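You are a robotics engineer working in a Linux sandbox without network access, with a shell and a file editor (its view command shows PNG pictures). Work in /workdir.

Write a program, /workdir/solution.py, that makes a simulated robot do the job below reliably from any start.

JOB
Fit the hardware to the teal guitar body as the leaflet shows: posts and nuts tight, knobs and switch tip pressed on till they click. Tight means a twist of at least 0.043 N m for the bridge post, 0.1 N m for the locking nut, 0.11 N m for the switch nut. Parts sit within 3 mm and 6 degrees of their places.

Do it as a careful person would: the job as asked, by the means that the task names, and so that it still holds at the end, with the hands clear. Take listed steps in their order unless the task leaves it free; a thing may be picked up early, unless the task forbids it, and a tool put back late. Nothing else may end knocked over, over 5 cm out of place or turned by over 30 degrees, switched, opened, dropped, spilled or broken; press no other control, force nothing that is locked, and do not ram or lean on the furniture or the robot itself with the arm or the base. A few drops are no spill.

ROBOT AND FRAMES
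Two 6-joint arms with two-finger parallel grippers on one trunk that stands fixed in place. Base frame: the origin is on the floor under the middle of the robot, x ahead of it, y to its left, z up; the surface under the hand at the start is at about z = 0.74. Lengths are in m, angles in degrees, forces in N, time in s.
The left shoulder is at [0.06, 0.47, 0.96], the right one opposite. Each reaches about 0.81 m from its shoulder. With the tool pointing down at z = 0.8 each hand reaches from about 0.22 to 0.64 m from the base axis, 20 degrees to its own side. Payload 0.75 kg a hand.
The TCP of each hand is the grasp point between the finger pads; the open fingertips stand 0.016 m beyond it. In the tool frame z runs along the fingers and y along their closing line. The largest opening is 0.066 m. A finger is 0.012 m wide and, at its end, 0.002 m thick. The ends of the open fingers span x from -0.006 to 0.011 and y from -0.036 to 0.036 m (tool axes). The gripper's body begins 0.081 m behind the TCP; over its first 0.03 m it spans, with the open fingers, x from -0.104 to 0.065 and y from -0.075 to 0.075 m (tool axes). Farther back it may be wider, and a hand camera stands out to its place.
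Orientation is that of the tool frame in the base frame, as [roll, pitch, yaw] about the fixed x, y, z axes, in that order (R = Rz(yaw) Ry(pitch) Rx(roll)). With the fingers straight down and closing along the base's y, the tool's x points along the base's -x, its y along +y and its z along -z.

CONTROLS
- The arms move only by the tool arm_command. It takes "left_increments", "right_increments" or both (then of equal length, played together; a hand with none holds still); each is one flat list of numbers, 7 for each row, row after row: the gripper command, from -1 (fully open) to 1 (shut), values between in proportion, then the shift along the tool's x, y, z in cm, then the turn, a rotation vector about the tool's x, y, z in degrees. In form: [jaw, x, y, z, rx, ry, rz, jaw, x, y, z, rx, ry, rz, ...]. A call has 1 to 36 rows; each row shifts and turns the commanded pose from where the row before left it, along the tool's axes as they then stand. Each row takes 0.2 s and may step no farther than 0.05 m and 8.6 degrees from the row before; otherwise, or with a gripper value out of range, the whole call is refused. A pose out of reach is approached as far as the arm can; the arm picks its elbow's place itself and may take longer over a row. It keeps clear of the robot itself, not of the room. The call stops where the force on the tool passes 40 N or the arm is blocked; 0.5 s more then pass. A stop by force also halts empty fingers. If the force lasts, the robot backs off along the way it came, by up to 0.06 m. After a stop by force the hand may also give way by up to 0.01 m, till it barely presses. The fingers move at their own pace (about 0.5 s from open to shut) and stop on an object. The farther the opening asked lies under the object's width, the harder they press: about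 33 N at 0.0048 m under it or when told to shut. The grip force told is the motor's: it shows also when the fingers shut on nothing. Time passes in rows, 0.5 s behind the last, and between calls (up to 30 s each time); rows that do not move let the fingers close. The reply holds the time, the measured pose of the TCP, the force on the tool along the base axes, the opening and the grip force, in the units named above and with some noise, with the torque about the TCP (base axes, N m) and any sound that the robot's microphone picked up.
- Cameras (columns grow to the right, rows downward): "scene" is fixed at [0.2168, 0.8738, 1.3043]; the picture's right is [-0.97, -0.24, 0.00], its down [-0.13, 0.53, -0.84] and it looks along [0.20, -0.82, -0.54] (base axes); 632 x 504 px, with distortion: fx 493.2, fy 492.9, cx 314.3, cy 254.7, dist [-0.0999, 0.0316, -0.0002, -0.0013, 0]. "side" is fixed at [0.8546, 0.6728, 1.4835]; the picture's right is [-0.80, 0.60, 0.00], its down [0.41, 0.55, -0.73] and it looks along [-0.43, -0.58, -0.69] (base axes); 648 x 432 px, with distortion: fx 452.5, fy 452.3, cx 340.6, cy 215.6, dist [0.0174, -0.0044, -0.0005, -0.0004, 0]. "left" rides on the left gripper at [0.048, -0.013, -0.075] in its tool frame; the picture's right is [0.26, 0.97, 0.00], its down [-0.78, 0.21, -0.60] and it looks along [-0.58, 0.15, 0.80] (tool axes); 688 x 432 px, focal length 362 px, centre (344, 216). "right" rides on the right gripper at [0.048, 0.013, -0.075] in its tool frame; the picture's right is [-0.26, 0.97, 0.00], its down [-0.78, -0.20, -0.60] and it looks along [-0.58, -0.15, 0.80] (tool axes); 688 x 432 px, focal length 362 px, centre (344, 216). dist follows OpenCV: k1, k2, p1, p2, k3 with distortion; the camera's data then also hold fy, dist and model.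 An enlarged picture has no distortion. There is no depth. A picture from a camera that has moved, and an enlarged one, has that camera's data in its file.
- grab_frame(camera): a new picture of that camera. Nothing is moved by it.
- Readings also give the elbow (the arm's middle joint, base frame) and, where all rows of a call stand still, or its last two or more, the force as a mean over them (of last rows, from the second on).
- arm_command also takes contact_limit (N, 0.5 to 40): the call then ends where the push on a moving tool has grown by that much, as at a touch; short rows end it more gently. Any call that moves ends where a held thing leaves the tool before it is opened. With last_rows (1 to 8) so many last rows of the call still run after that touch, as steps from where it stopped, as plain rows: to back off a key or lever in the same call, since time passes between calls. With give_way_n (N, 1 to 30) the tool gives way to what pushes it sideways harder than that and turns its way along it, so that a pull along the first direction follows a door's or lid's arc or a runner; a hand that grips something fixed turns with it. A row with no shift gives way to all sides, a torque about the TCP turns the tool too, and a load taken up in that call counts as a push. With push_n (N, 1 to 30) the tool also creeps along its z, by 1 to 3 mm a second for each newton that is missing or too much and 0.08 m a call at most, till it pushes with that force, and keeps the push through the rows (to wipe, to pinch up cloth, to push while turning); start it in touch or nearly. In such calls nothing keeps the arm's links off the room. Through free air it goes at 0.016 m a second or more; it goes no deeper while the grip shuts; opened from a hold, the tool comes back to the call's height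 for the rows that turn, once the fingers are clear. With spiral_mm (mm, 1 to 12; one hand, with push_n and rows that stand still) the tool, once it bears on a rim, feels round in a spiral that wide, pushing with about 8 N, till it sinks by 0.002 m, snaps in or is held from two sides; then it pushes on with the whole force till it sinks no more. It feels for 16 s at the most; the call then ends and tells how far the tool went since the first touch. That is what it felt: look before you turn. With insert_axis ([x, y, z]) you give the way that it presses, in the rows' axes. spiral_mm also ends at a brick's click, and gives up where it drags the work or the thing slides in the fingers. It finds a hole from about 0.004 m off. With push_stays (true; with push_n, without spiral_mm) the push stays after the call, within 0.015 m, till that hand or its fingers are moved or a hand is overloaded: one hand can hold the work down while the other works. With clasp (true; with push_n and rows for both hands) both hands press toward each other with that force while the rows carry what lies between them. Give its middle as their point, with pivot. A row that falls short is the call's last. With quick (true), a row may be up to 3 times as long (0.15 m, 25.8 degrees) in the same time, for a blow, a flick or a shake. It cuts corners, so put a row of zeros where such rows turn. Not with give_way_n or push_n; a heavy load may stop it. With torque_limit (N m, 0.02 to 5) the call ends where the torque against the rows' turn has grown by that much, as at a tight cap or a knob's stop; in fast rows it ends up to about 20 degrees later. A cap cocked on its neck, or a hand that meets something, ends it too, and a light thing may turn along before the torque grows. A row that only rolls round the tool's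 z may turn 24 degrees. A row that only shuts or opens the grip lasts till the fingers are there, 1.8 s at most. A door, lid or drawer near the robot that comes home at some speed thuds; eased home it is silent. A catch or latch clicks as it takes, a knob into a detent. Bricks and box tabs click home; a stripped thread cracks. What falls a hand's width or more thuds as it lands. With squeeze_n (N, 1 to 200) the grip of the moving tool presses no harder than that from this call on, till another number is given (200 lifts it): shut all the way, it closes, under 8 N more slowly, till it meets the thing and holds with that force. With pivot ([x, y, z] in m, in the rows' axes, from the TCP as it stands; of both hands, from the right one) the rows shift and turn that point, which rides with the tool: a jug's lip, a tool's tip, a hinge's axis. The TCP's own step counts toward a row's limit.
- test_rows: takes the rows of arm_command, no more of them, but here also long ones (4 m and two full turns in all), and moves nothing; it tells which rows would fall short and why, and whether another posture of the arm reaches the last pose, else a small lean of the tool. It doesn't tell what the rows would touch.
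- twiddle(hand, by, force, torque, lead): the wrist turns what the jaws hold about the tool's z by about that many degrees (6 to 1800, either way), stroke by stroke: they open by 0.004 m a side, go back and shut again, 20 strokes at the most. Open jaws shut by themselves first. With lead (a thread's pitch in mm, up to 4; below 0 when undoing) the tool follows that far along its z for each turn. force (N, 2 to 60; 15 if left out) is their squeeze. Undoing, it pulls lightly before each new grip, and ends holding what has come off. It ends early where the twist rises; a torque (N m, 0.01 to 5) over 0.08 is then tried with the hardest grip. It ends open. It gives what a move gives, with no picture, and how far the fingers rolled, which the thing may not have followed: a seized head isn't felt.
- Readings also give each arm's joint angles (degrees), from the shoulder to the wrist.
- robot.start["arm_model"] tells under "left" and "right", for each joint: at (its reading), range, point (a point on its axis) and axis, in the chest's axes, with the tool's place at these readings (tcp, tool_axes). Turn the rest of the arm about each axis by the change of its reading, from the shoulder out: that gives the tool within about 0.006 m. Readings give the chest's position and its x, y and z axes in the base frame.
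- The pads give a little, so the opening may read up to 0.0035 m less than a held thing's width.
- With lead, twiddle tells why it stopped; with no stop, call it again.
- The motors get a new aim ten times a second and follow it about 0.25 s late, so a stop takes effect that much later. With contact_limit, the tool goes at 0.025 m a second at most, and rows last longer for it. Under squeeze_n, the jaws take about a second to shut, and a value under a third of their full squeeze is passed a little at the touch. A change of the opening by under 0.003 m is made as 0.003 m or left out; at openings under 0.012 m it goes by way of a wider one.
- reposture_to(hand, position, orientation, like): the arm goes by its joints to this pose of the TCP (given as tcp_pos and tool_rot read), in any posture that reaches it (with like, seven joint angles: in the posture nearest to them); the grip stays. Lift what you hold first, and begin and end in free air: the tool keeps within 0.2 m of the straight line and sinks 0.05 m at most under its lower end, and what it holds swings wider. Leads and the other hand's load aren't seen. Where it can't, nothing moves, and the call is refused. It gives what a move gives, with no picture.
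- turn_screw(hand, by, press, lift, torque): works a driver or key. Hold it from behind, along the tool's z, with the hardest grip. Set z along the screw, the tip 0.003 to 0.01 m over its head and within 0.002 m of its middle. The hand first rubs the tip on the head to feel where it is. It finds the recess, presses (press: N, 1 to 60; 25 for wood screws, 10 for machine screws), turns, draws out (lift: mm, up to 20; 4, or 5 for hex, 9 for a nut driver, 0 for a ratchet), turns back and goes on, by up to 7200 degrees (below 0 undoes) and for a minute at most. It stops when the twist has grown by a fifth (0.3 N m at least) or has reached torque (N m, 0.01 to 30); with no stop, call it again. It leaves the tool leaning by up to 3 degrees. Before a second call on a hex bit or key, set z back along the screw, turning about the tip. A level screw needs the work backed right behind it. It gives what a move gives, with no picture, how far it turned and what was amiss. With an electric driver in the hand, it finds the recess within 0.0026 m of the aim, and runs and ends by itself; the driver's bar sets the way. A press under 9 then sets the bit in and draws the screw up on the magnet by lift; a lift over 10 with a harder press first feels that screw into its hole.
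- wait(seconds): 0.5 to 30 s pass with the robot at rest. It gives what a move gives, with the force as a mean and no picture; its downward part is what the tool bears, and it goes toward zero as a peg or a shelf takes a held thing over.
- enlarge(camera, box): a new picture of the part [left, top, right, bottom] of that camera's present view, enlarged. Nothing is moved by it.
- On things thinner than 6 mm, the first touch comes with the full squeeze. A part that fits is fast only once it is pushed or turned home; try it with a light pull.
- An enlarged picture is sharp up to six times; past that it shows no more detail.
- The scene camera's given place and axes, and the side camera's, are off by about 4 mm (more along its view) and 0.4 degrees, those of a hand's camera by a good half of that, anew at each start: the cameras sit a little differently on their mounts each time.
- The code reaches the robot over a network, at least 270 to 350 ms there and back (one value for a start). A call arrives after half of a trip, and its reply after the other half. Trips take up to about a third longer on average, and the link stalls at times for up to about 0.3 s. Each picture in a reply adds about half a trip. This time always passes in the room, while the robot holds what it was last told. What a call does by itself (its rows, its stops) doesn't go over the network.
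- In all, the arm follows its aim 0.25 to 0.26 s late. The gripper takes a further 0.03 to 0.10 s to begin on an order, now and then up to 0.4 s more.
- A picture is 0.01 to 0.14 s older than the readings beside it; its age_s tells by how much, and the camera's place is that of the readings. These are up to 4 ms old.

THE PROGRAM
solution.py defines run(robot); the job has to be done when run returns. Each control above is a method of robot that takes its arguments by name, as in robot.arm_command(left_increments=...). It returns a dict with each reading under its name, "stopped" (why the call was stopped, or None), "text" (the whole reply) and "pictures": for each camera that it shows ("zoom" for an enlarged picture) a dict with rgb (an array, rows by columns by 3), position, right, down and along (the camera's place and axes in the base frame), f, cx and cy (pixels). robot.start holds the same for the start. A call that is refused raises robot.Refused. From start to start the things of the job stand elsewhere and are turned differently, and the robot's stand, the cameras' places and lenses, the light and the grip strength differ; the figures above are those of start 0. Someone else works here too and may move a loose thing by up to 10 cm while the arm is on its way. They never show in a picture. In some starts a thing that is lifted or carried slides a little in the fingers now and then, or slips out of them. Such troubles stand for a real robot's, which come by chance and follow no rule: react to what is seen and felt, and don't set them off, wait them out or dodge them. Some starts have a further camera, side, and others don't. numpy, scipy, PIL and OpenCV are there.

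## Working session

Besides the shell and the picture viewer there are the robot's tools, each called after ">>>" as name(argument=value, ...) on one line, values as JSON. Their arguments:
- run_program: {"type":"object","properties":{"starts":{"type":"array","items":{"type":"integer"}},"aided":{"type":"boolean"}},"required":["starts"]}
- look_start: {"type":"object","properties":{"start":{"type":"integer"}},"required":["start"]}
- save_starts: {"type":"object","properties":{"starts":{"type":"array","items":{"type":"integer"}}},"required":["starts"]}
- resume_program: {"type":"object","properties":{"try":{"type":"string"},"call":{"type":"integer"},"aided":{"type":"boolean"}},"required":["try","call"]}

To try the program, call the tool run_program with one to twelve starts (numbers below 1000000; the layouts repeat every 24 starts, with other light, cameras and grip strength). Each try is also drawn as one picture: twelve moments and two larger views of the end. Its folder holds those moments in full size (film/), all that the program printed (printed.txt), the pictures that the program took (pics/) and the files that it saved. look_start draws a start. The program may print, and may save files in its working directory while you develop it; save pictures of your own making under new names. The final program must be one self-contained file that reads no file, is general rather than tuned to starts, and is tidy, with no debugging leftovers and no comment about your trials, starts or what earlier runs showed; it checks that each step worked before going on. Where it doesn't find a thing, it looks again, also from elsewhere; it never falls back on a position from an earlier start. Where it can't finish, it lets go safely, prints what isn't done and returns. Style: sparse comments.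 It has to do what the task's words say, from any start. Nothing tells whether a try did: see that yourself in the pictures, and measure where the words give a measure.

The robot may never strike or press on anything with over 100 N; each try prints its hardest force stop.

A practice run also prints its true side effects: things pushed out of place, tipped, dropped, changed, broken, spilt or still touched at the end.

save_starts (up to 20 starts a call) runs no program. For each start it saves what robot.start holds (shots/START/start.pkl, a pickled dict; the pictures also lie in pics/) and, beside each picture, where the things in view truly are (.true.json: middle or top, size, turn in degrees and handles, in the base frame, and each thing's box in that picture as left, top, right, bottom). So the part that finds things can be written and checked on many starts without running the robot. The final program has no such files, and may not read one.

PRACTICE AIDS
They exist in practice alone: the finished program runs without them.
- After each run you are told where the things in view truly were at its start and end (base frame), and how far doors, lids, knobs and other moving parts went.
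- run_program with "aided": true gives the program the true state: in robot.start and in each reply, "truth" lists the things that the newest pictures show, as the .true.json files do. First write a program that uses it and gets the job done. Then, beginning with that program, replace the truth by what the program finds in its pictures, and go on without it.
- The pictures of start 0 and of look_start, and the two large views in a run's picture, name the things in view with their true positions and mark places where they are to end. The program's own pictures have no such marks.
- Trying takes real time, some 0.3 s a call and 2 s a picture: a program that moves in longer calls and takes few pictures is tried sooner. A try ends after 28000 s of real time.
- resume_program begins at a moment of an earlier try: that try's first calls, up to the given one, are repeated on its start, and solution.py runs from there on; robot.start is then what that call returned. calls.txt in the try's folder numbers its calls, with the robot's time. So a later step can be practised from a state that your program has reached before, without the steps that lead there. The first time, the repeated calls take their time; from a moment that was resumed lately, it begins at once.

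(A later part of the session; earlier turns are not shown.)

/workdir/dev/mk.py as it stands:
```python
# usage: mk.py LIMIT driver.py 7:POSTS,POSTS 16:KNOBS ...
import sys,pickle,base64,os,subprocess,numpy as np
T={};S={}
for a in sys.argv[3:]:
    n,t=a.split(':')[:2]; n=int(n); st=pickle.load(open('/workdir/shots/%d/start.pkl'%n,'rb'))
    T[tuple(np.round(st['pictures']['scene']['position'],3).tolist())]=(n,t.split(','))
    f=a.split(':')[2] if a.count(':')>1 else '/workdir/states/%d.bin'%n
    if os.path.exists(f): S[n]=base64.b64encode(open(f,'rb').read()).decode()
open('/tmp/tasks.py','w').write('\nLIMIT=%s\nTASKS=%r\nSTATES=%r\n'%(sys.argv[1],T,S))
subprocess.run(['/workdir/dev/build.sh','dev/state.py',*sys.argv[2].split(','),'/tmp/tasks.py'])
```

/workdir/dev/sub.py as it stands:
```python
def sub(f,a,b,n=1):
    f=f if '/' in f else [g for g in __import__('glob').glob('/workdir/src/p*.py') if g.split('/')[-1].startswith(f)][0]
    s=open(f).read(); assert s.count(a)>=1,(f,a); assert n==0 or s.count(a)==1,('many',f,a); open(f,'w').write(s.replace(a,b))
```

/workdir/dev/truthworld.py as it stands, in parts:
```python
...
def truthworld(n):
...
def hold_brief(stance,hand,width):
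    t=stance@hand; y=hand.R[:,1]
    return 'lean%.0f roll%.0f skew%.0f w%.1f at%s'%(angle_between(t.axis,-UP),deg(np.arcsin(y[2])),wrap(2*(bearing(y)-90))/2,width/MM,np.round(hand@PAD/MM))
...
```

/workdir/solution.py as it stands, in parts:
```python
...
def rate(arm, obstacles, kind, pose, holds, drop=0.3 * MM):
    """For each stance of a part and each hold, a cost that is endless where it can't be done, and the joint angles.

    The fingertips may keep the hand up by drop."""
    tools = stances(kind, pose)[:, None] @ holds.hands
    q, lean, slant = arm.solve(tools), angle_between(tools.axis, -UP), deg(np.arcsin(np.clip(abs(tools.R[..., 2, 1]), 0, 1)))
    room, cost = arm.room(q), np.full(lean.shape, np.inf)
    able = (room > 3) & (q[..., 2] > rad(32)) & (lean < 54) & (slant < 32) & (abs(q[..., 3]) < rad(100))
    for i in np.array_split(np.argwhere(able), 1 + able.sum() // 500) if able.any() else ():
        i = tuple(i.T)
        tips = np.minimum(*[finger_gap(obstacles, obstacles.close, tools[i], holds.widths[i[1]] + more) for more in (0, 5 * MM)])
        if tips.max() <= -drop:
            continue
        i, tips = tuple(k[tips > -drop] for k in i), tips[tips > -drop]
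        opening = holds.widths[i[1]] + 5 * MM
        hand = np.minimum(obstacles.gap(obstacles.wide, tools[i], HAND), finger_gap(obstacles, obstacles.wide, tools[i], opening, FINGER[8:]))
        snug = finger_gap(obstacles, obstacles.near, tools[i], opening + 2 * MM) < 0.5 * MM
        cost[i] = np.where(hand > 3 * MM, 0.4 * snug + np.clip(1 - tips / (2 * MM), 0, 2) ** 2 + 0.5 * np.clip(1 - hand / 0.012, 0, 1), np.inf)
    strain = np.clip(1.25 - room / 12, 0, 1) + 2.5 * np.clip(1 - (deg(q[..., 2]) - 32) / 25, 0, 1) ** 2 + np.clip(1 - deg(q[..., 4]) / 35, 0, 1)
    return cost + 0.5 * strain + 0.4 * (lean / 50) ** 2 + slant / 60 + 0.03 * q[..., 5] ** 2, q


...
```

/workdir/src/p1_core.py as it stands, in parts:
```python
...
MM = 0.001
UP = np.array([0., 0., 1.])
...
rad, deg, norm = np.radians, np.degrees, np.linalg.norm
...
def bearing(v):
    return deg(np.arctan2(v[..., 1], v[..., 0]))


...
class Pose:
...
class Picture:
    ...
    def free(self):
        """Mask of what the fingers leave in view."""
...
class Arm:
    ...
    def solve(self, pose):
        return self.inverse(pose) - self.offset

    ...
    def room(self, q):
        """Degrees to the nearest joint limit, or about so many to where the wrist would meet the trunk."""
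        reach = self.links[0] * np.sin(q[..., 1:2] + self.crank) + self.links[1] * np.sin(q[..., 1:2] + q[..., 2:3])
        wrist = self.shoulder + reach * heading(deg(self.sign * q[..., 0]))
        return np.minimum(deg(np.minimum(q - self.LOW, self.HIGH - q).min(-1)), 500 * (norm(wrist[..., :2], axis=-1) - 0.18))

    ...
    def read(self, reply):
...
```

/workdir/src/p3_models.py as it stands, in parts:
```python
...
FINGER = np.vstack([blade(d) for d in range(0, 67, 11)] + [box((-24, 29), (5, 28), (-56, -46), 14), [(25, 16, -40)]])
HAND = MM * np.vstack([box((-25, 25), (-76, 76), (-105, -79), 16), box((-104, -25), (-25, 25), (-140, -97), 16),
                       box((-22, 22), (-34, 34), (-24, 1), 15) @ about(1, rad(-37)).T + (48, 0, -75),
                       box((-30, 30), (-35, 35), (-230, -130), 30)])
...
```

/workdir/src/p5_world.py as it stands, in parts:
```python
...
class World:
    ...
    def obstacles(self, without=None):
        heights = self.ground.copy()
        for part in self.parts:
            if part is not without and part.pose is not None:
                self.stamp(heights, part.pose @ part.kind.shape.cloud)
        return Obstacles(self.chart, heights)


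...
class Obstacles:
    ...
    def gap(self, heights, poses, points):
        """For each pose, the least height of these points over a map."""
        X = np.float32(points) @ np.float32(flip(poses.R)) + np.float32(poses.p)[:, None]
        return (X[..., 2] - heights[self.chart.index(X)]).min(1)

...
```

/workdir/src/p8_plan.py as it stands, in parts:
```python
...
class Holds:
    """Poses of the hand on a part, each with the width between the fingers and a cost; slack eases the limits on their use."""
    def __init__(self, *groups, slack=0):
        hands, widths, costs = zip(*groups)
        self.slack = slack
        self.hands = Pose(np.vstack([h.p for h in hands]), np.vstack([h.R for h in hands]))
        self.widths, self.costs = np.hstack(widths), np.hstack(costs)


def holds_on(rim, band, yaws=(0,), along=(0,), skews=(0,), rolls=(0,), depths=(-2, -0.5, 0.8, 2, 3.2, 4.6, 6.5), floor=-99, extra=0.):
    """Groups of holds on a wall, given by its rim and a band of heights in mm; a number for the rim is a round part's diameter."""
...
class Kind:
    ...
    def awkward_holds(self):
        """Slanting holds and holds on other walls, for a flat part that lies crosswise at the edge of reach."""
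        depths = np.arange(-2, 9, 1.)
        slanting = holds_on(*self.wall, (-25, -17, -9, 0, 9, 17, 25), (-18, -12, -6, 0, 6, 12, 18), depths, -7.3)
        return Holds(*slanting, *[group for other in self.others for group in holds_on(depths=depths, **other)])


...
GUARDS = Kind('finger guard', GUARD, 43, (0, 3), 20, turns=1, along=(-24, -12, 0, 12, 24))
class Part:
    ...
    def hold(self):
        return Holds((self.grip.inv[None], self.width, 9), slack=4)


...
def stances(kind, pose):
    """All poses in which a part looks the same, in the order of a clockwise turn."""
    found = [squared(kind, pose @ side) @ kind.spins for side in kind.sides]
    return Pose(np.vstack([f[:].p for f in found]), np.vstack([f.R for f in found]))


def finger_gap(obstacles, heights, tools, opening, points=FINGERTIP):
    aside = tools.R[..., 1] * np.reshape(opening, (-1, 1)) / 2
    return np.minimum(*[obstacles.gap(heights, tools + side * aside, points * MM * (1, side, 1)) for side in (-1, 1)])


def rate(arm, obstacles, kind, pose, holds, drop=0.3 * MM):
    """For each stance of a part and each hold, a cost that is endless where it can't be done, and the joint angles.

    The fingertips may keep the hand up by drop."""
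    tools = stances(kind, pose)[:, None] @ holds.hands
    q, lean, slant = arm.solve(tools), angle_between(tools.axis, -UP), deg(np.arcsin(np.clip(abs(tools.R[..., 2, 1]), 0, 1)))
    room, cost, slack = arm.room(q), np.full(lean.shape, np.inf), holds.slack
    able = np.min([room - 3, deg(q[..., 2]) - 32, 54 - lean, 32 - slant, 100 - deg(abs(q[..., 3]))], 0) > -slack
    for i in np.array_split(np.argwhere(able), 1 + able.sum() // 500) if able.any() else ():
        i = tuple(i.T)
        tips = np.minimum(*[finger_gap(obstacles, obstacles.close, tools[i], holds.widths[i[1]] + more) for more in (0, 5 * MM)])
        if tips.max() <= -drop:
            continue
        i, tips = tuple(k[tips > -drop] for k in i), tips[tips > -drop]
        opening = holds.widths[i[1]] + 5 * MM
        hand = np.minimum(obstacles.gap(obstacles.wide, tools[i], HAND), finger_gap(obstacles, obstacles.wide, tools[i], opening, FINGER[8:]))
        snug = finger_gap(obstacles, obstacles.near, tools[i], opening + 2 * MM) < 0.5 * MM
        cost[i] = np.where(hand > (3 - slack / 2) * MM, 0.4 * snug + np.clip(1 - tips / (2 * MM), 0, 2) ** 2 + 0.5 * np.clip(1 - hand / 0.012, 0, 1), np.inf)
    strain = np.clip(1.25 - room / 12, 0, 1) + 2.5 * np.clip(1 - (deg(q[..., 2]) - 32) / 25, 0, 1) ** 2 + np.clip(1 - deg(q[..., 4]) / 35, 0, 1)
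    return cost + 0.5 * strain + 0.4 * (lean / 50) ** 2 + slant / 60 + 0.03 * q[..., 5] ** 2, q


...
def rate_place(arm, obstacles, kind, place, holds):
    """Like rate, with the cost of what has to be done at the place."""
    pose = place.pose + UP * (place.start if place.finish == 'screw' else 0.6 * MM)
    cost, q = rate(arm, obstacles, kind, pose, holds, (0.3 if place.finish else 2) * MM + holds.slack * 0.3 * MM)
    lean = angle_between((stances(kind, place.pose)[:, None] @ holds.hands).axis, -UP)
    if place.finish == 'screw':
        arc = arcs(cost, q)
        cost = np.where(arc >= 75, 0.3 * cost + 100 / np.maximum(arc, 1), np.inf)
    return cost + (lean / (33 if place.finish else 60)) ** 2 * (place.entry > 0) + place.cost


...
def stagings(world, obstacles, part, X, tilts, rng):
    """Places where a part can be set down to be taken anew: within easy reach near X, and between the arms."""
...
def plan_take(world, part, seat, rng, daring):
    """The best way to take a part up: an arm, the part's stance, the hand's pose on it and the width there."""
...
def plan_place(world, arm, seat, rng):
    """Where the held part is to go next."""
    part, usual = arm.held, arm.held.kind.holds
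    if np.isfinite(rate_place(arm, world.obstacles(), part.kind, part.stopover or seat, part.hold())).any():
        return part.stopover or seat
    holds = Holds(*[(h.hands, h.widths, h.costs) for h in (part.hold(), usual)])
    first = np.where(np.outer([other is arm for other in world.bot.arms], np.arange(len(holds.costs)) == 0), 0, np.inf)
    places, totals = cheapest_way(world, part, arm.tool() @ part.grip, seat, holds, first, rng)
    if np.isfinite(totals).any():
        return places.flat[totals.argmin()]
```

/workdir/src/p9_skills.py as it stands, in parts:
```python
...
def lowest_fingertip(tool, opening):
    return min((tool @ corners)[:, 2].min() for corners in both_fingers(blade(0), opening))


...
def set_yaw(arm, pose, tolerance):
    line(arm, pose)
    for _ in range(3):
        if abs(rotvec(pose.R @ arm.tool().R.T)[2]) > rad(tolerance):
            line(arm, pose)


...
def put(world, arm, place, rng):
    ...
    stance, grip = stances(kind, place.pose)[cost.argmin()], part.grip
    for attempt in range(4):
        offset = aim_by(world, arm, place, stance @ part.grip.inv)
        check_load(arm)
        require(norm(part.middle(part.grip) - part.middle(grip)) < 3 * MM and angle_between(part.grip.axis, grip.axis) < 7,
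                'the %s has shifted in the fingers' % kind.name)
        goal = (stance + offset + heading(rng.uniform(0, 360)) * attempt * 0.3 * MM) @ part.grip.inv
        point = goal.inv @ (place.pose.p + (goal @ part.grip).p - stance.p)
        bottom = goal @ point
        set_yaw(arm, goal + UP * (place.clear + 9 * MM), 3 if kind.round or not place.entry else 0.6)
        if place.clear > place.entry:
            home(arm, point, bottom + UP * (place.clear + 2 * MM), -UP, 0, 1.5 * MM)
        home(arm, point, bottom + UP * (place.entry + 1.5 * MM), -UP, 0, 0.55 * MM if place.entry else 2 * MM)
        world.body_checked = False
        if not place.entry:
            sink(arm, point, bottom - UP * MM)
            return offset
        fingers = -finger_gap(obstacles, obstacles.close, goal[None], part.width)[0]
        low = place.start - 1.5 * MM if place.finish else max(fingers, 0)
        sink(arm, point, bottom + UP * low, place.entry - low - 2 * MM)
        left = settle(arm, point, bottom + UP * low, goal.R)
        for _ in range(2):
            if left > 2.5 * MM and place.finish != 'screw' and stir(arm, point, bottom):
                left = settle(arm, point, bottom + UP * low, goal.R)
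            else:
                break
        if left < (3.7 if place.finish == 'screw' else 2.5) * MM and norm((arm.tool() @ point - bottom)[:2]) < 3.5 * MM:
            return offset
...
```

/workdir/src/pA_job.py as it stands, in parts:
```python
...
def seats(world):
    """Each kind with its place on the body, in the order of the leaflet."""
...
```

```bash
cd /workdir; cat > /tmp/e.py <<'E'
exec(open('/workdir/dev/sub.py').read())
sub('p8',"""        depths = np.arange(-2, 9, 1.)
        slanting = holds_on(*self.wall, (-25, -17, -9, 0, 9, 17, 25), (-18, -12, -6, 0, 6, 12, 18), depths, -7.3)""",
"""        depths = np.arange(-4, 9, 1.)
        slanting = holds_on(*self.wall, (-33, -25, -17, -9, 0, 9, 17, 25, 33), (-18, -12, -6, 0, 6, 12, 18), depths, -13)""")
sub('p8',"""    cost, q = rate(arm, obstacles, kind, pose, holds, (0.3 if place.finish else 2) * MM + holds.slack * 0.3 * MM)""",
"""    drop = (0.3 if place.finish else 2) + holds.slack * (0.3 if place.entry else 2)
    cost, q = rate(arm, obstacles, kind, pose, holds, drop * MM)""")
sub('p9',"""        bottom = goal @ point
        set_yaw(arm, goal + UP * (place.clear + 9 * MM), 3 if kind.round or not place.entry else 0.6)
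""","""        fingers = max(-finger_gap(obstacles, obstacles.close, goal[None], part.width)[0], 0)
        goal += UP * fingers * (not place.entry)
        bottom = goal @ point
        set_yaw(arm, goal + UP * (place.clear + 9 * MM), 3 if kind.round or not place.entry else 0.6)
""")
sub('p9',"""        fingers = -finger_gap(obstacles, obstacles.close, goal[None], part.width)[0]
        low = place.start - 1.5 * MM if place.finish else max(fingers, 0)
""","""        low = place.start - 1.5 * MM if place.finish else fingers
""")
E
python /tmp/e.py; cat dev/build.sh dev/off.py | head -80; export OMP_NUM_THREADS=1; (time python dev/truthworld.py 10 12 18 > /tmp/tw1.txt 2>&1) & (time python dev/truthworld.py 20 1 17 19 > /tmp/tw2.txt 2>&1); wait; cat /tmp/tw1.txt /tmp/tw2.txt
```

```text
#!/bin/bash
cd /workdir; cat src/p*.py dev/devrun.py "$@" > solution.py; python -m py_compile solution.py && wc -l solution.py
import sys,pickle,glob,cv2,time,numpy as np
np.set_printoptions(precision=2,suppress=True,linewidth=200)
for f in sorted(glob.glob('/workdir/src/p*.py')): exec(compile(open(f).read(),f,'exec'))
class Fake: pass
def fakebot(n):
    r=Fake(); r.start=pickle.load(open(f'/workdir/shots/{n}/start.pkl','rb')); return Bot(r)
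def shots(run,only=None):
    out=[]
    for i,s in enumerate(pickle.load(open(run+'/shots.pkl','rb'))):
        if only and not any(o in s['name'] for o in only): continue
        f=glob.glob('%s/s%03d_*'%(run,i))[0]
        p=Picture(cv2.imread(f)[:,:,::-1].copy(),s['f'],s['c'],Pose(s['p'],s['R'])); p.i=i
        p.__dict__.update({k:v for k,v in s.items() if k not in('p','R','tool')})
        if 'tool' in s:
            p.tool=Pose(*s['tool']); p.fingers=s.get('fingers') or [(p.pose.inv@p.tool)@c for c in finger_hulls(p.opening)]
        out.append(p)
    return out
def draw(pic,shape=None,pose=None,im=None,col=(0,255,0),step=.6e-3,text=None):
    if im is None: im=np.ascontiguousarray(pic.rgb[:,:,::-1]).astype(np.uint8)
    if shape is not None:
        for u in outline_in(pic,shape,pose,step)[1]:
            if abs(u).max()<3000: cv2.circle(im,(int(u[0]*16),int(u[1]*16)),14,col,-1,cv2.LINE_AA,4)
    if text: cv2.putText(im,text,(125,20),0,.6,(0,255,255),2)
    return im
def grid(ims,cols,s=1,crop=0,out='/workdir/pics/t.png'):
    ims=[i[:,crop:i.shape[1]-crop] for i in ims]
    if s!=1: ims=[cv2.resize(i,None,fx=s,fy=s,interpolation=cv2.INTER_AREA) for i in ims]
    h=max(i.shape[0] for i in ims); w=max(i.shape[1] for i in ims)
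    ims=[np.pad(i,((0,h-i.shape[0]),(0,w-i.shape[1]),(0,0))) for i in ims]
    while len(ims)%cols: ims.append(ims[0]*0)
    cv2.imwrite(out,np.vstack([np.hstack(ims[i:i+cols]) for i in range(0,len(ims),cols)]))
def rect(pic,O,a,b,ea,eb,k=16,step=2):
    xs=np.arange(-ea,ea,1/k); ys=np.arange(eb[1],eb[0],-1/k)
    P=O+xs[None,:,None]*a/1000+ys[:,None,None]*b/1000
    im=cv2.remap(pic.rgb[:,:,::-1],pic.project(P).astype(np.float32),None,cv2.INTER_LINEAR); g=im.copy()
    for x in range(-int(ea//step)*step,int(ea)+1,step):
        u=int((x+ea)*k); cv2.line(g,(u,0),(u,len(ys)),(0,255,0) if x%(5*step) else (0,0,255)); cv2.putText(im,str(x),(u-5,10),0,.33,(255,255,0))
    for y in range(-int(-eb[0]//step)*step,int(eb[1])+1,step):
        v=int((eb[1]-y)*k); cv2.line(g,(0,v),(len(xs),v),(0,255,0) if y%(5*step) else (0,0,255)); cv2.putText(im,str(y),(0,v+3),0,.33,(255,255,0))
    im=cv2.addWeighted(im,.8,g,.2,0); cv2.putText(im,getattr(pic,'name',''),(30,len(ys)-5),0,.5,(0,255,255)); return im
def tri(pics,uvs):
    A=np.zeros((3,3));b=np.zeros(3)
    for p,uv in zip(pics,uvs):
        d=unit(p.ray(uv)); M=np.eye(3)-np.outer(d,d); A+=M;b+=M@p.pose.p
    return np.linalg.solve(A,b)
def side(pic,O,ea=12,eb=(-6,20),**k):
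    d=unit((O-pic.pose.p)*[1,1,0]); return rect(pic,np.array(O),np.cross(d,UP),UP,ea,eb,**k)
def survey_of(run,n=None,only=['wide']):
    n=int(run.split('start')[-1]) if n is None else n
    b=fakebot(n%24); P=shots(run,only)
    for p in P: p.arm=b.left if p.side=='left' else b.right; p.arm.place_picture(p)
    return b,P
def calibrated(run):
    b,P=survey_of(run)
    for a,c in zip(b.arms,pickle.load(open(run+'/cal.pkl','rb'))[0]): a.offset,a.mount=c[:6],c[6:]
    for p in P: p.arm.place_picture(p)
    return b,P
def mosaic(P,z,cell=.001,slant=45,**k):
    ch=Chart(z,cell,**k); A=np.array([np.where(ch.shown(p,slant)[...,None]>0,ch.warp(p,p.rgb),np.nan) for p in P],np.float16)
    import warnings; warnings.simplefilter('ignore')
    out=np.zeros(A.shape[1:],np.uint8)
    for i in range(0,len(out),50): out[i:i+50]=np.nan_to_num(np.nanmedian(A[:,i:i+50].astype(np.float32),0))
    return ch,out
def topview(ch,im,step=.05):
    im=np.ascontiguousarray(im[::-1,::-1,::-1]); H,W=im.shape[:2]
    for x in np.arange(.0,1,step):
        r=int(H-1-(x-ch.low[0])/ch.cell); cv2.line(im,(0,r),(12,r),(0,255,0)); cv2.putText(im,'%.2f'%x,(14,r+4),0,.4,(0,255,0))
    for y in np.arange(-.8,.8,step):
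        c=int(W-1-(y-ch.low[1])/ch.cell); cv2.line(im,(c,0),(c,12),(0,255,0)); cv2.putText(im,'%.2f'%y,(c-14,24),0,.35,(0,255,0))
    return im
import json
def truth(n):
    T={}
    for f in glob.glob('/workdir/shots/%d/pics/*.true.json'%(n%24)):
        for t in json.load(open(f))['things']: T[t['name'],tuple(t['centre'])]=t
    return list(T.values())
def known(n):
    run='runs/013_start%d'%n; b,P=calibrated(run); c=pickle.load(open(run+'/cal.pkl','rb')); return b,P,Pose(*c[1]),Pose(*c[2])
10 finger guard d0.647 ang66 r lean45 roll0 skew-17 w48.5 at[-3.  4. -3.] room7 -> NO PLACE 14+1s
12 finger guard d0.647 ang66 r lean45 roll0 skew17 w51.3 at[ 3.  2. -2.] room8 -> NO PLACE 14+2s
18 finger guard d0.654 ang90 r lean38 roll6 skew-33 w56.7 at[-0.  4. -1.] room4 -> NO PLACE 14+1s
20 tailpiece d0.723 ang87 r lean45 roll0 skew-90 w58.0 at[-0. -2. 15.] room6 -> SEAT 5+0s lean45
1 tailpiece d0.664 ang72 r lean38 roll0 skew33 w34.6 at[ 2. -4.  5.] room6 -> [512. -24. 789.] 5+1s | l lean30 roll0 skew0 w18.0 at[-12.   0.   5.] room15 -> SEAT 0+0s lean30
17 tailpiece d0.670 ang62 r lean45 roll0 skew-25 w29.3 at[4. 3. 8.] room8 -> [436.  12. 789.] 5+1s | l lean23 roll0 skew0 w18.0 at[1. 0. 4.] room13 -> SEAT 0+0s lean23
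19 pickup ring d0.686 ang86 r lean38 roll0 skew90 w9.2 at[40.  4.  5.] room11 -> [ 452. -292.  740.] 6+1s | r lean8 roll0 skew0 w46.0 at[0. 0. 3.] room25 -> SEAT 0+0s lean8
real	0m54.273s
user	0m51.231s
sys	0m1.197s

real	0m57.995s
user	0m55.672s
sys	0m1.722s
```

```bash
cd /workdir; cat > /tmp/e.py <<'E'
exec(open('/workdir/dev/sub.py').read())
sub('p8',"""        snug = finger_gap(""","""        hand -= np.minimum(tips, 0)
        snug = finger_gap(""")
E
python /tmp/e.py; export OMP_NUM_THREADS=1; (time python dev/truthworld.py 10 12 > /tmp/tw1.txt 2>&1) & (time python dev/truthworld.py 18 6 8 > /tmp/tw2.txt 2>&1); wait; cat /tmp/tw1.txt /tmp/tw2.txt
```

```text
12 finger guard d0.647 ang66 r lean45 roll0 skew17 w51.3 at[ 3.  2. -2.] room8 -> NO PLACE 10+1s
18 finger guard d0.654 ang90 r lean38 roll6 skew-33 w56.7 at[-0.  4. -1.] room4 -> NO PLACE 12+1s
real	0m30.256s
user	0m28.244s
sys	0m1.094s

real	0m31.057s
user	0m29.651s
sys	0m1.088s
```

```bash
cd /workdir; cat > /tmp/t.py <<'E'
exec(open('/workdir/dev/truthworld.py').read().split("if __name__")[0])
rng=np.random.default_rng(0)
for n in (12,18):
    w=truthworld(n)
    part=[p for p in w.parts if p.kind is GUARDS][0]; seat=[s for k,s in seats(w) if k is GUARDS][0]
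    arm,stance,hand,width=plan_take(w,part,seat,rng,0)
    print(n,hold_brief(stance,hand,width),part.pose.p,w.body.p)
    arm.q=arm.solve(stance@hand); part.grip,part.width,arm.held,part.pose=hand.inv,width,part,None
    ob=w.obstacles()
    print('tips below',lowest_fingertip(hand,width)/MM, lowest_fingertip(hand,width+5*MM)/MM)
    for pl in stagings(w,ob,part,stance.p,(0,),rng):
        pose=pl.pose+UP*.6*MM; tools=stances(GUARDS,pose)[:,None]@part.hold().hands; q=arm.solve(tools)[0,0]; t=tools[0]
        print(np.round(pl.pose.p/MM),round(bearing(pl.pose.R[:,0])),'room %.0f'%arm.room(q),np.round(deg(q)),'tips',finger_gap(ob,ob.close,t,width)/MM,finger_gap(ob,ob.close,t,width+5*MM)/MM,'hand',ob.gap(ob.wide,t,HAND)/MM,finger_gap(ob,ob.wide,t,width+5*MM,FINGER[8:])/MM,rate_place(arm,ob,GUARDS,pl,part.hold()).ravel()) if arm.room(q)>-5 else 0
E
OMP_NUM_THREADS=1 python /tmp/t.py
```

```text
12 lean45 roll0 skew17 w51.3 at[ 3.  2. -2.] [ 0.69 -0.31  0.75] [0.49 0.07 0.79]
tips below -5.571067811865476 -5.571067811865476
[ 460. -312.  740.] 23 room -2 [  13.   32.  132.  142.   31. -166.] tips [-4.97] [-4.97] hand [2.4] [-1.48] [inf]
[ 452. -288.  740.] 45 room 19 [   9.   34.  125.  104.   36. -150.] tips [-4.97] [-4.97] hand [4.14] [-2.9] [inf]
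[436. 156. 789.] 45 room 5 [58. 65. 42.  6. 28. -8.] tips [-4.97] [-4.97] hand [-3.34] [-17.37] [inf]
[ 444. -276.  740.] 68 room 29 [   7.   38.  114.   75.   46. -140.] tips [-4.97] [-4.97] hand [-3.6] [-5.77] [inf]
[560.  12. 789.] 68 room 3 [ 35.  68.  37.  44.  52. -71.] tips [-4.97] [-4.97] hand [9.66] [7.63] [6.17]
[ 448. -284.  740.] 90 room 26 [   6.   44.   99.   52.   61. -138.] tips [-4.97] [-4.97] hand [-5.34] [7.63] [inf]
[ 440. -268.  740.] 112 room 20 [  11.   50.   85.   40.   75. -140.] tips [-4.97] [-4.97] hand [0.4] [7.63] [5.3]
[ 456. -300.  740.] 135 room 12 [  11.   59.   66.   26.   93. -149.] tips [-4.97] [-4.97] hand [1.66] [7.63] [5.42]
[ 456. -300.  740.] 158 room 5 [  16.   65.   52.   16.  105. -160.] tips [-4.97] [-4.97] hand [1.66] [7.63] [5.76]
[ 460. -300.  740.] -158 room 1 [ 27.  69.  44.  -9. 111. 168.] tips [-4.97] [-4.97] hand [1.66] [7.63] [6.16]
[ 456. -300.  740.] -135 room 8 [ 33.  63.  57. -21. 100. 155.] tips [-4.97] [-4.97] hand [-19.86] [7.63] [inf]
[ 452. -292.  740.] -112 room 14 [ 39.  56.  71. -31.  88. 145.] tips [-4.97] [-4.97] hand [-35.86] [7.63] [inf]
[ 452. -292.  740.] -90 room 21 [ 42.  49.  87. -42.  72. 139.] tips [-4.97] [-4.97] hand [2.66] [-2.9] [5.44]
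[ 444. -276.  740.] -67 room 27 [ 47.  43. 101. -55.  58. 137.] tips [-4.97] [-4.97] hand [-16.34] [-2.9] [inf]
[ 460. -312.  740.] -45 room 26 [ 40.  37. 118. -85.  41. 143.] tips [-4.97] [-4.97] hand [-16.34] [-1.48] [inf]
[ 424. -216.  740.] -45 room 30 [ 54.  41. 107. -67.  49. 136.] tips [-16.08] [-16.08] hand [1.68] [-24.48] [inf]
[ 456. -300.  740.] -22 room 12 [  37.   33.  128. -120.   33.  157.] tips [-4.97] [-4.97] hand [-16.34] [5.59] [inf]
18 lean38 roll6 skew-33 w56.7 at[-0.  4. -1.] [ 0.71 -0.4   0.75] [ 0.49 -0.03  0.79]
tips below -7.557011990835006 -7.818333149004142
[ 504. -452.  740.] 0 room 10 [-7. 60. 59. 20. 93. 19.] tips [-6.96] [-7.22] hand [13.15] [4.33] [5.08]
[ 508. -492.  740.] 68 room 6 [  4.  64.  52. -14. 100. -30.] tips [-6.96] [-7.22] hand [21.15] [4.33] [5.3]
[ 504. -484.  740.] 90 room 13 [ 10.  57.  66. -23.  88. -42.] tips [-6.96] [-7.22] hand [18.38] [4.33] [4.96]
[ 500. -472.  740.] 112 room 20 [ 15.  50.  81. -32.  74. -51.] tips [-6.96] [-7.22] hand [13.15] [0.97] [5.04]
[ 500. -476.  740.] 135 room 27 [ 16.  44.  96. -44.  59. -58.] tips [-6.96] [-7.22] hand [21.15] [0.63] [5.06]
[ 444. -316.  740.] 158 room 30 [ 40.  41. 103. -46.  57. -54.] tips [-25.43] [-26.42] hand [-27.85] [-38.89] [inf]
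[ 440. -320.  740.] 180 room 30 [ 40.  35. 117. -65.  42. -54.] tips [-6.96] [-7.22] hand [0.45] [-12.49] [inf]
[ 444. -328.  740.] -158 room 18 [ 35.  31. 128. -96.  30. -46.] tips [-6.96] [-7.22] hand [0.45] [0.63] [5.13]
[440.  60. 789.] -135 room 10 [  64.   60.   49.  -40.   57. -111.] tips [-6.96] [-9.71] hand [47.57] [-8.67] [5.76]
[ 512. -484.  740.] -112 room 12 [-13.  33. 121. 102.  24.  34.] tips [-6.96] [-7.22] hand [14.28] [-8.22] [inf]
[500.  40. 789.] -112 room 15 [  54.   55.   60.  -30.   34. -142.] tips [-6.96] [-7.22] hand [20.33] [4.33] [5.07]
[ 504. -476.  740.] -90 room 24 [-17.  36. 114.  72.  36.  41.] tips [-6.96] [-7.22] hand [21.15] [-15.89] [inf]
[492.  36. 789.] -90 room -1 [ 49.  51.  68.   0.  23. 170.] tips [-6.96] [-7.22] hand [15.76] [-13.43] [inf]
[ 504. -448.  740.] -67 room 30 [-14.  41. 103.  55.  49.  42.] tips [-6.96] [-7.22] hand [21.15] [-10.12] [inf]
[480.  36. 789.] -67 room 18 [ 45.  52.  66.  32.  31. 120.] tips [-19.89] [-15.75] hand [21.15] [-19.64] [inf]
[ 516. -452.  740.] -45 room 22 [-14.  49.  85.  40.  66.  39.] tips [-6.96] [-7.22] hand [21.15] [-9.32] [inf]
[476.  72. 789.] -45 room 3 [ 44.  68.  34.  34.  57. 106.] tips [-6.96] [-7.22] hand [25.07] [-7.22] [inf]
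[ 436. -316.  740.] -22 room 27 [ 5. 43. 97. 40. 63. 32.] tips [-6.96] [-7.22] hand [18.38] [-7.42] [inf]
```

```bash
cd /workdir; cat > /tmp/e.py <<'E'
exec(open('/workdir/dev/sub.py').read())
sub('p8',"""        self.slack = slack
        self.hands = Pose(np.vstack([h.p for h in hands]), np.vstack([h.R for h in hands]))
        self.widths, self.costs = np.hstack(widths), np.hstack(costs)
""","""        self.hands = Pose(np.vstack([h.p for h in hands]), np.vstack([h.R for h in hands]))
        self.widths, self.costs = np.hstack(widths), np.hstack(costs)
        self.slack = np.broadcast_to(slack, self.costs.shape)
""")
sub('p8',"""    room, cost, slack = arm.room(q), np.full(lean.shape, np.inf), holds.slack
""","""    room, cost, slack, drop = arm.room(q), np.full(lean.shape, np.inf), holds.slack, np.broadcast_to(drop, holds.costs.shape)
""")
sub('p8',"""        if tips.max() <= -drop:
            continue
        i, tips = tuple(k[tips > -drop] for k in i), tips[tips > -drop]
""","""        free = tips > -drop[i[1]]
        if not free.any():
            continue
        i, tips = tuple(k[free] for k in i), tips[free]
""")
sub('p8',"""        hand -= np.minimum(tips, 0)
""","""        hand += slack[i[1]] / 2 * MM - np.minimum(tips, 0)
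""")
sub('p8',"np.where(hand > (3 - slack / 2) * MM, ","np.where(hand > 3 * MM, ")
sub('p8',"""    holds = Holds(*[(h.hands, h.widths, h.costs) for h in (part.hold(), usual)])
""","""    holds = Holds(*[(h.hands, h.widths, h.costs) for h in (part.hold(), usual)], slack=np.r_[part.hold().slack, usual.slack])
""")
E
python /tmp/e.py; export OMP_NUM_THREADS=1; (time python dev/truthworld.py 10 12 0 1 2 3 4 5 6 7 8 9 > /tmp/tw1.txt 2>&1) & (time python dev/truthworld.py 18 11 13 14 15 16 17 19 20 21 22 23 > /tmp/tw2.txt 2>&1); wait; cat /tmp/tw1.txt /tmp/tw2.txt
```

```text
1 tailpiece d0.664 ang72 r lean38 roll0 skew33 w34.6 at[ 2. -4.  5.] room6 -> [512. -24. 789.] 4+1s | l lean30 roll0 skew0 w18.0 at[-12.   0.   5.] room15 -> SEAT 0+0s lean30
3 finger guard d0.663 ang44 r lean38 roll0 skew0 w43.8 at[-0.  0.  1.] room6 -> SEAT 0+0s lean38
9 tailpiece d0.711 ang19 r lean38 roll0 skew0 w18.0 at[-24.   0.   6.] room7 -> [448.  20. 789.] 1+0s | l lean15 roll0 skew0 w18.0 at[1. 0. 4.] room17 -> SEAT 0+0s lean15
15 tailpiece d0.667 ang30 r lean38 roll0 skew0 w18.0 at[-12.   0.   6.] room12 -> SEAT 0+0s lean38
17 tailpiece d0.670 ang62 r lean45 roll0 skew-25 w29.3 at[4. 3. 8.] room8 -> [436.  12. 789.] 5+1s | l lean23 roll0 skew0 w18.0 at[1. 0. 4.] room13 -> SEAT 0+0s lean23
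19 pickup ring d0.686 ang86 r lean38 roll0 skew90 w9.2 at[40.  4.  5.] room11 -> [ 452. -292.  740.] 5+1s | r lean8 roll0 skew0 w46.0 at[0. 0. 3.] room25 -> SEAT 0+0s lean8
20 tailpiece d0.723 ang87 r lean45 roll0 skew-90 w58.0 at[-0. -2. 15.] room6 -> SEAT 4+0s lean45
real	1m21.578s
user	1m17.616s
sys	0m1.722s

real	1m24.679s
user	1m20.542s
sys	0m1.673s
```

```bash
cd /workdir; (OMP_NUM_THREADS=1 timeout 500 python dev/dry.py 4 | tail -5); tail -3 /tmp/dry4/out.txt; python dev/mk.py 1100 dev/x3.py 18:GUARDS 10:GUARDS 12:GUARDS 20:TAILPIECES 1:TAILPIECES 17:TAILPIECES 19:PICKUPS,PICKUPS,RINGS,RINGS
```

```text
                                                                 ~~~~~^^^^^
KeyError: (0.968, 0.596, 1.406)

2401 solution.py
```

```bash
cd /workdir; cat dev/dry.py; cat dev/devrun.py dev/state.py
```

```text
# kinematic dry run of solution.py: dry.py START
import sys,os,pickle,numpy as np
os.makedirs('/tmp/dry%s'%sys.argv[1],exist_ok=True); os.chdir('/tmp/dry%s'%sys.argv[1])
exec(compile(open('/workdir/solution.py').read(),'/workdir/solution.py','exec'))
class Robot:
    class Refused(Exception): pass
    def __init__(s,n):
        s.start=pickle.load(open('/workdir/shots/%d/start.pkl'%n,'rb')); s.t=0; s.b=Bot(s); s.open={'left':.066,'right':.066}
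        s.cmd={a.side:a.forward(a.q) for a in s.b.arms}
    def settle(s,a):
        aim=a.inverse(s.cmd[a.side]); d,u=a.lags(a.q); a.q=aim-np.clip(aim-a.q,d,u)
    def reply(s,stopped=None,text=''):
        r=dict(clock=s.t,stopped=stopped,text=text)
        for a in s.b.arms:
            P=a.forward(a.q); k=a.side+'_'
            r.update({k+'joint angles':np.insert(deg(a.q),2,0),k+'tool_rot':Rotation.from_matrix(P.R).as_euler('xyz',degrees=True),k+'tcp_pos':P.p,k+'opening':s.open[a.side],k+'grip_force':0,k+'contact_force':[0,0,0],k+'torque':[0,0,.25 if CUR[0] and (CUR[0].turned or 0)>1650 else .05]})
        return r
    def arm_command(s,**k):
        for a in s.b.arms:
            for row in np.reshape(k.get(a.side+'_increments',[]),(-1,7)):
                s.cmd[a.side]=s.cmd[a.side]@Pose(row[1:4]/100,turn(rad(row[4:]))); s.settle(a); s.t+=.2
                s.open[a.side]=(1-row[0])/2*.066 or CUR[0].width
        s.t+=.9; return s.reply('torque' if 'torque_limit' in k and np.random.rand()<.3 else None,'heard: snap' if CUR[0] and CUR[0].kind in (KNOBS,TIPS) and np.random.rand()<.3 else '')
    def reposture_to(s,hand,position,orientation,like):
        s.cmd[hand]=Pose(position,Rotation.from_euler('xyz',orientation,degrees=True).as_matrix()); s.settle(getattr(s.b,hand)); s.t+=1.2; return s.reply()
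    def pic(s,camera):
        a=getattr(s.b,camera); P=a.forward(a.q)@a.lens; s.t+=.55
        return dict(rgb=np.random.randint(100,110,(432,688,3)).astype(np.uint8),position=P.p,right=P.R[:,0],down=P.R[:,1],along=P.R[:,2],f=1000,cx=344,cy=216)
    def grab_frame(s,camera): return dict(pictures={camera:s.pic(camera)})
    def enlarge(s,camera,box): return dict(pictures={'zoom':s.pic(camera)})
CUR=[None]; plan0=plan_take; fit00=fit; TQ=[0]
def plan_take(w,part,*a): CUR[0]=part; return plan0(w,part,*a)
def fit(p,shape,pose,*a,**k): fit00(p,shape,pose,*a,**k); return pose,.8,1.
def slide(p,shape,pose,*a): return 1,pose
st0=start_thread
def start_thread(w,arm,*a): st0(w,arm,*a); return 90
run(Robot(int(sys.argv[1])))

# ---- dev harness
import pickle, time, traceback
np.set_printoptions(precision=2, suppress=True, linewidth=200)
CAL = {18: ([0.23,0.35,-0.19,0.05,0.00,-2.76,1.92,-0.90,0.45,-0.06,-0.17,0.08],[0.26,0.06,0.08,-1.54,0.74,0.15,5.41,1.06,-2.84,0.08,0.02,0.01])}
OUT = open('out.txt', 'w')
SHOTS, LOG = [], []
NOW = [0., 0]
def say(*a):
    print('[%d %.0fs]' % (NOW[1], NOW[0]), *a, file=OUT, flush=True)
def setcal(b, n):
    for arm, c in zip(b.arms, CAL[n]):
        arm.offset = rad(c[:6]); arm.mount = np.r_[np.array(c[6:9]) / 1000, rad(c[9:])]
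def keep(name, pic, **kw):
    cv2.imwrite('s%03d_%s.jpg' % (len(SHOTS), name), pic.rgb[:, :, ::-1], [cv2.IMWRITE_JPEG_QUALITY, 97])
    SHOTS.append(dict(name=name, p=pic.pose.p, R=pic.pose.R, f=pic.f, c=pic.c, q=pic.q, side=pic.arm.side, opening=pic.opening, tool=(pic.tool.p, pic.tool.R), call=NOW[1], fingers=pic.fingers, **kw))
    return pic
_call = Bot.call
def call(self, name, **kw):
    aims = [a.aim.copy() for a in self.arms]
    r = _call(self, name, **kw)
    NOW[1] += 1
    NOW[0] = r.get('clock', NOW[0])
    LOG.append(dict(name=name, kw=kw, r={k: v for k, v in r.items() if k not in ('pictures',)}, aims=aims, qs=[a.q.copy() for a in self.arms], n=NOW[1]))
    extra = [l for l in r.get('text', '').split('\n') if l and not l.startswith(('clock', 'left_', 'right_', 'chest', 'truth')) and 'joints allow' not in l]
    if extra and name not in ('enlarge', 'grab_frame'): say('   >>', name, ' | '.join(extra)[:400])
    return r
Bot.call = call
def dump():
    pickle.dump(LOG, open('log.pkl', 'wb')); pickle.dump(SHOTS, open('shots.pkl', 'wb'))
def run(robot):
    try:
        main(robot)
    except Exception:
        say(traceback.format_exc())
    finally:
        dump()
import base64, zlib
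def save_state(w):
    P = lambda p: None if p is None else (p.p, p.R)
    arms = w.bot.arms
    return zlib.compress(pickle.dumps(dict(cal=[np.r_[a.offset, a.mount] for a in arms], body=P(w.body), mat=P(w.mat), hull=w.hull, front=w.front, stand=P(w.stand),
        parts=[(p.kind.name, P(p.pose), P(p.grip), P(p.last), p.fitted, p.moved) for p in w.parts], more=[(p.pinch, p.width, p.askew, p.turned) for p in w.parts], held=[w.parts.index(a.held) if a.held else None for a in arms], jaw=[a.jaw for a in arms], aim=[a.aim for a in arms], bias=[a.bias for a in arms])))
def load_state(bot, blob):
    d = pickle.loads(zlib.decompress(blob)); P = lambda p: Pose(*p) if isinstance(p, tuple) else None
    kinds = {k.name: k for k in globals().values() if isinstance(k, Kind)}
    w = World.__new__(World); w.body_checked = False; w.bot, w.chart, w.hull, w.front, w.parts = bot, Chart(0, MM), d['hull'], d['front'], []
    for name, pose, grip, last, fitted, moved in d['parts']:
        p = Part(kinds[name], P(pose)); p.grip, p.last, p.fitted, p.moved = P(grip), P(last), fitted, moved; w.parts.append(p)
    for p, m in zip(w.parts, d.get('more', ())): p.pinch, p.width, p.askew, p.turned = m
    w.stand = P(d['stand']) if 'stand' in d else [p.pose for p in w.parts if p.kind is GUARDS][0]
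    for a, c, h in zip(bot.arms, d['cal'], d['held']): a.offset, a.mount, a.held = c[:6], c[6:], None if h is None else w.parts[h]
    w.build(P(d['body']), P(d['mat'])); w.saved = d
    return w
```

```bash
cd /workdir; python dev/mk.py 6000 dev/x3.py 18:ALL; (OMP_NUM_THREADS=1 timeout 550 python dev/dry.py 18 | tail -5); grep "=====\|TROUBLE\|GAVE\|fit_part\|Error" /tmp/dry18/out.txt | tail -50;  python dev/mk.py 1100 dev/x3.py 18:GUARDS 10:GUARDS 12:GUARDS 20:TAILPIECES 1:TAILPIECES 17:TAILPIECES 19:PICKUPS,PICKUPS,RINGS,RINGS
```

```text
2401 solution.py
[4 8s] ===== POSTS
[164 323s] fit_part 315s  
[164 323s] ===== POSTS
[281 585s] fit_part 262s  
[281 585s] ===== SPACERS
[309 630s] fit_part 45s  
[309 630s] ===== SPACERS
[336 670s] fit_part 40s  
[336 670s] ===== TAILPIECES
[364 716s] fit_part 47s  
[364 716s] ===== NUTS
[491 977s] fit_part 261s  
[491 977s] ===== NUTS
[603 1217s] fit_part 239s  
[603 1217s] ===== BRIDGES
[629 1260s] fit_part 43s  
[629 1260s] ===== PICKUPS
[653 1300s] fit_part 40s  
[653 1300s] ===== PICKUPS
[678 1339s] fit_part 39s  
[678 1339s] ===== RINGS
[703 1378s] fit_part 39s  
[703 1378s] ===== RINGS
[748 1450s] fit_part 71s  
[748 1450s] ===== GUARDS
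[794 1523s] fit_part 74s  
[794 1523s] ===== WASHERS
[862 1640s] fit_part 116s  
[862 1640s] ===== SWITCH_NUTS
[968 1888s] fit_part 248s  
[968 1888s] ===== KNOBS
[994 1929s] fit_part 40s  
[994 1929s] ===== KNOBS
[1019 1967s] fit_part 39s  
[1019 1967s] ===== KNOBS
[1044 2006s] fit_part 38s  
[1044 2006s] ===== KNOBS
[1069 2045s] fit_part 40s  
[1069 2045s] ===== TIPS
[1134 2153s] fit_part 108s  
2401 solution.py
```

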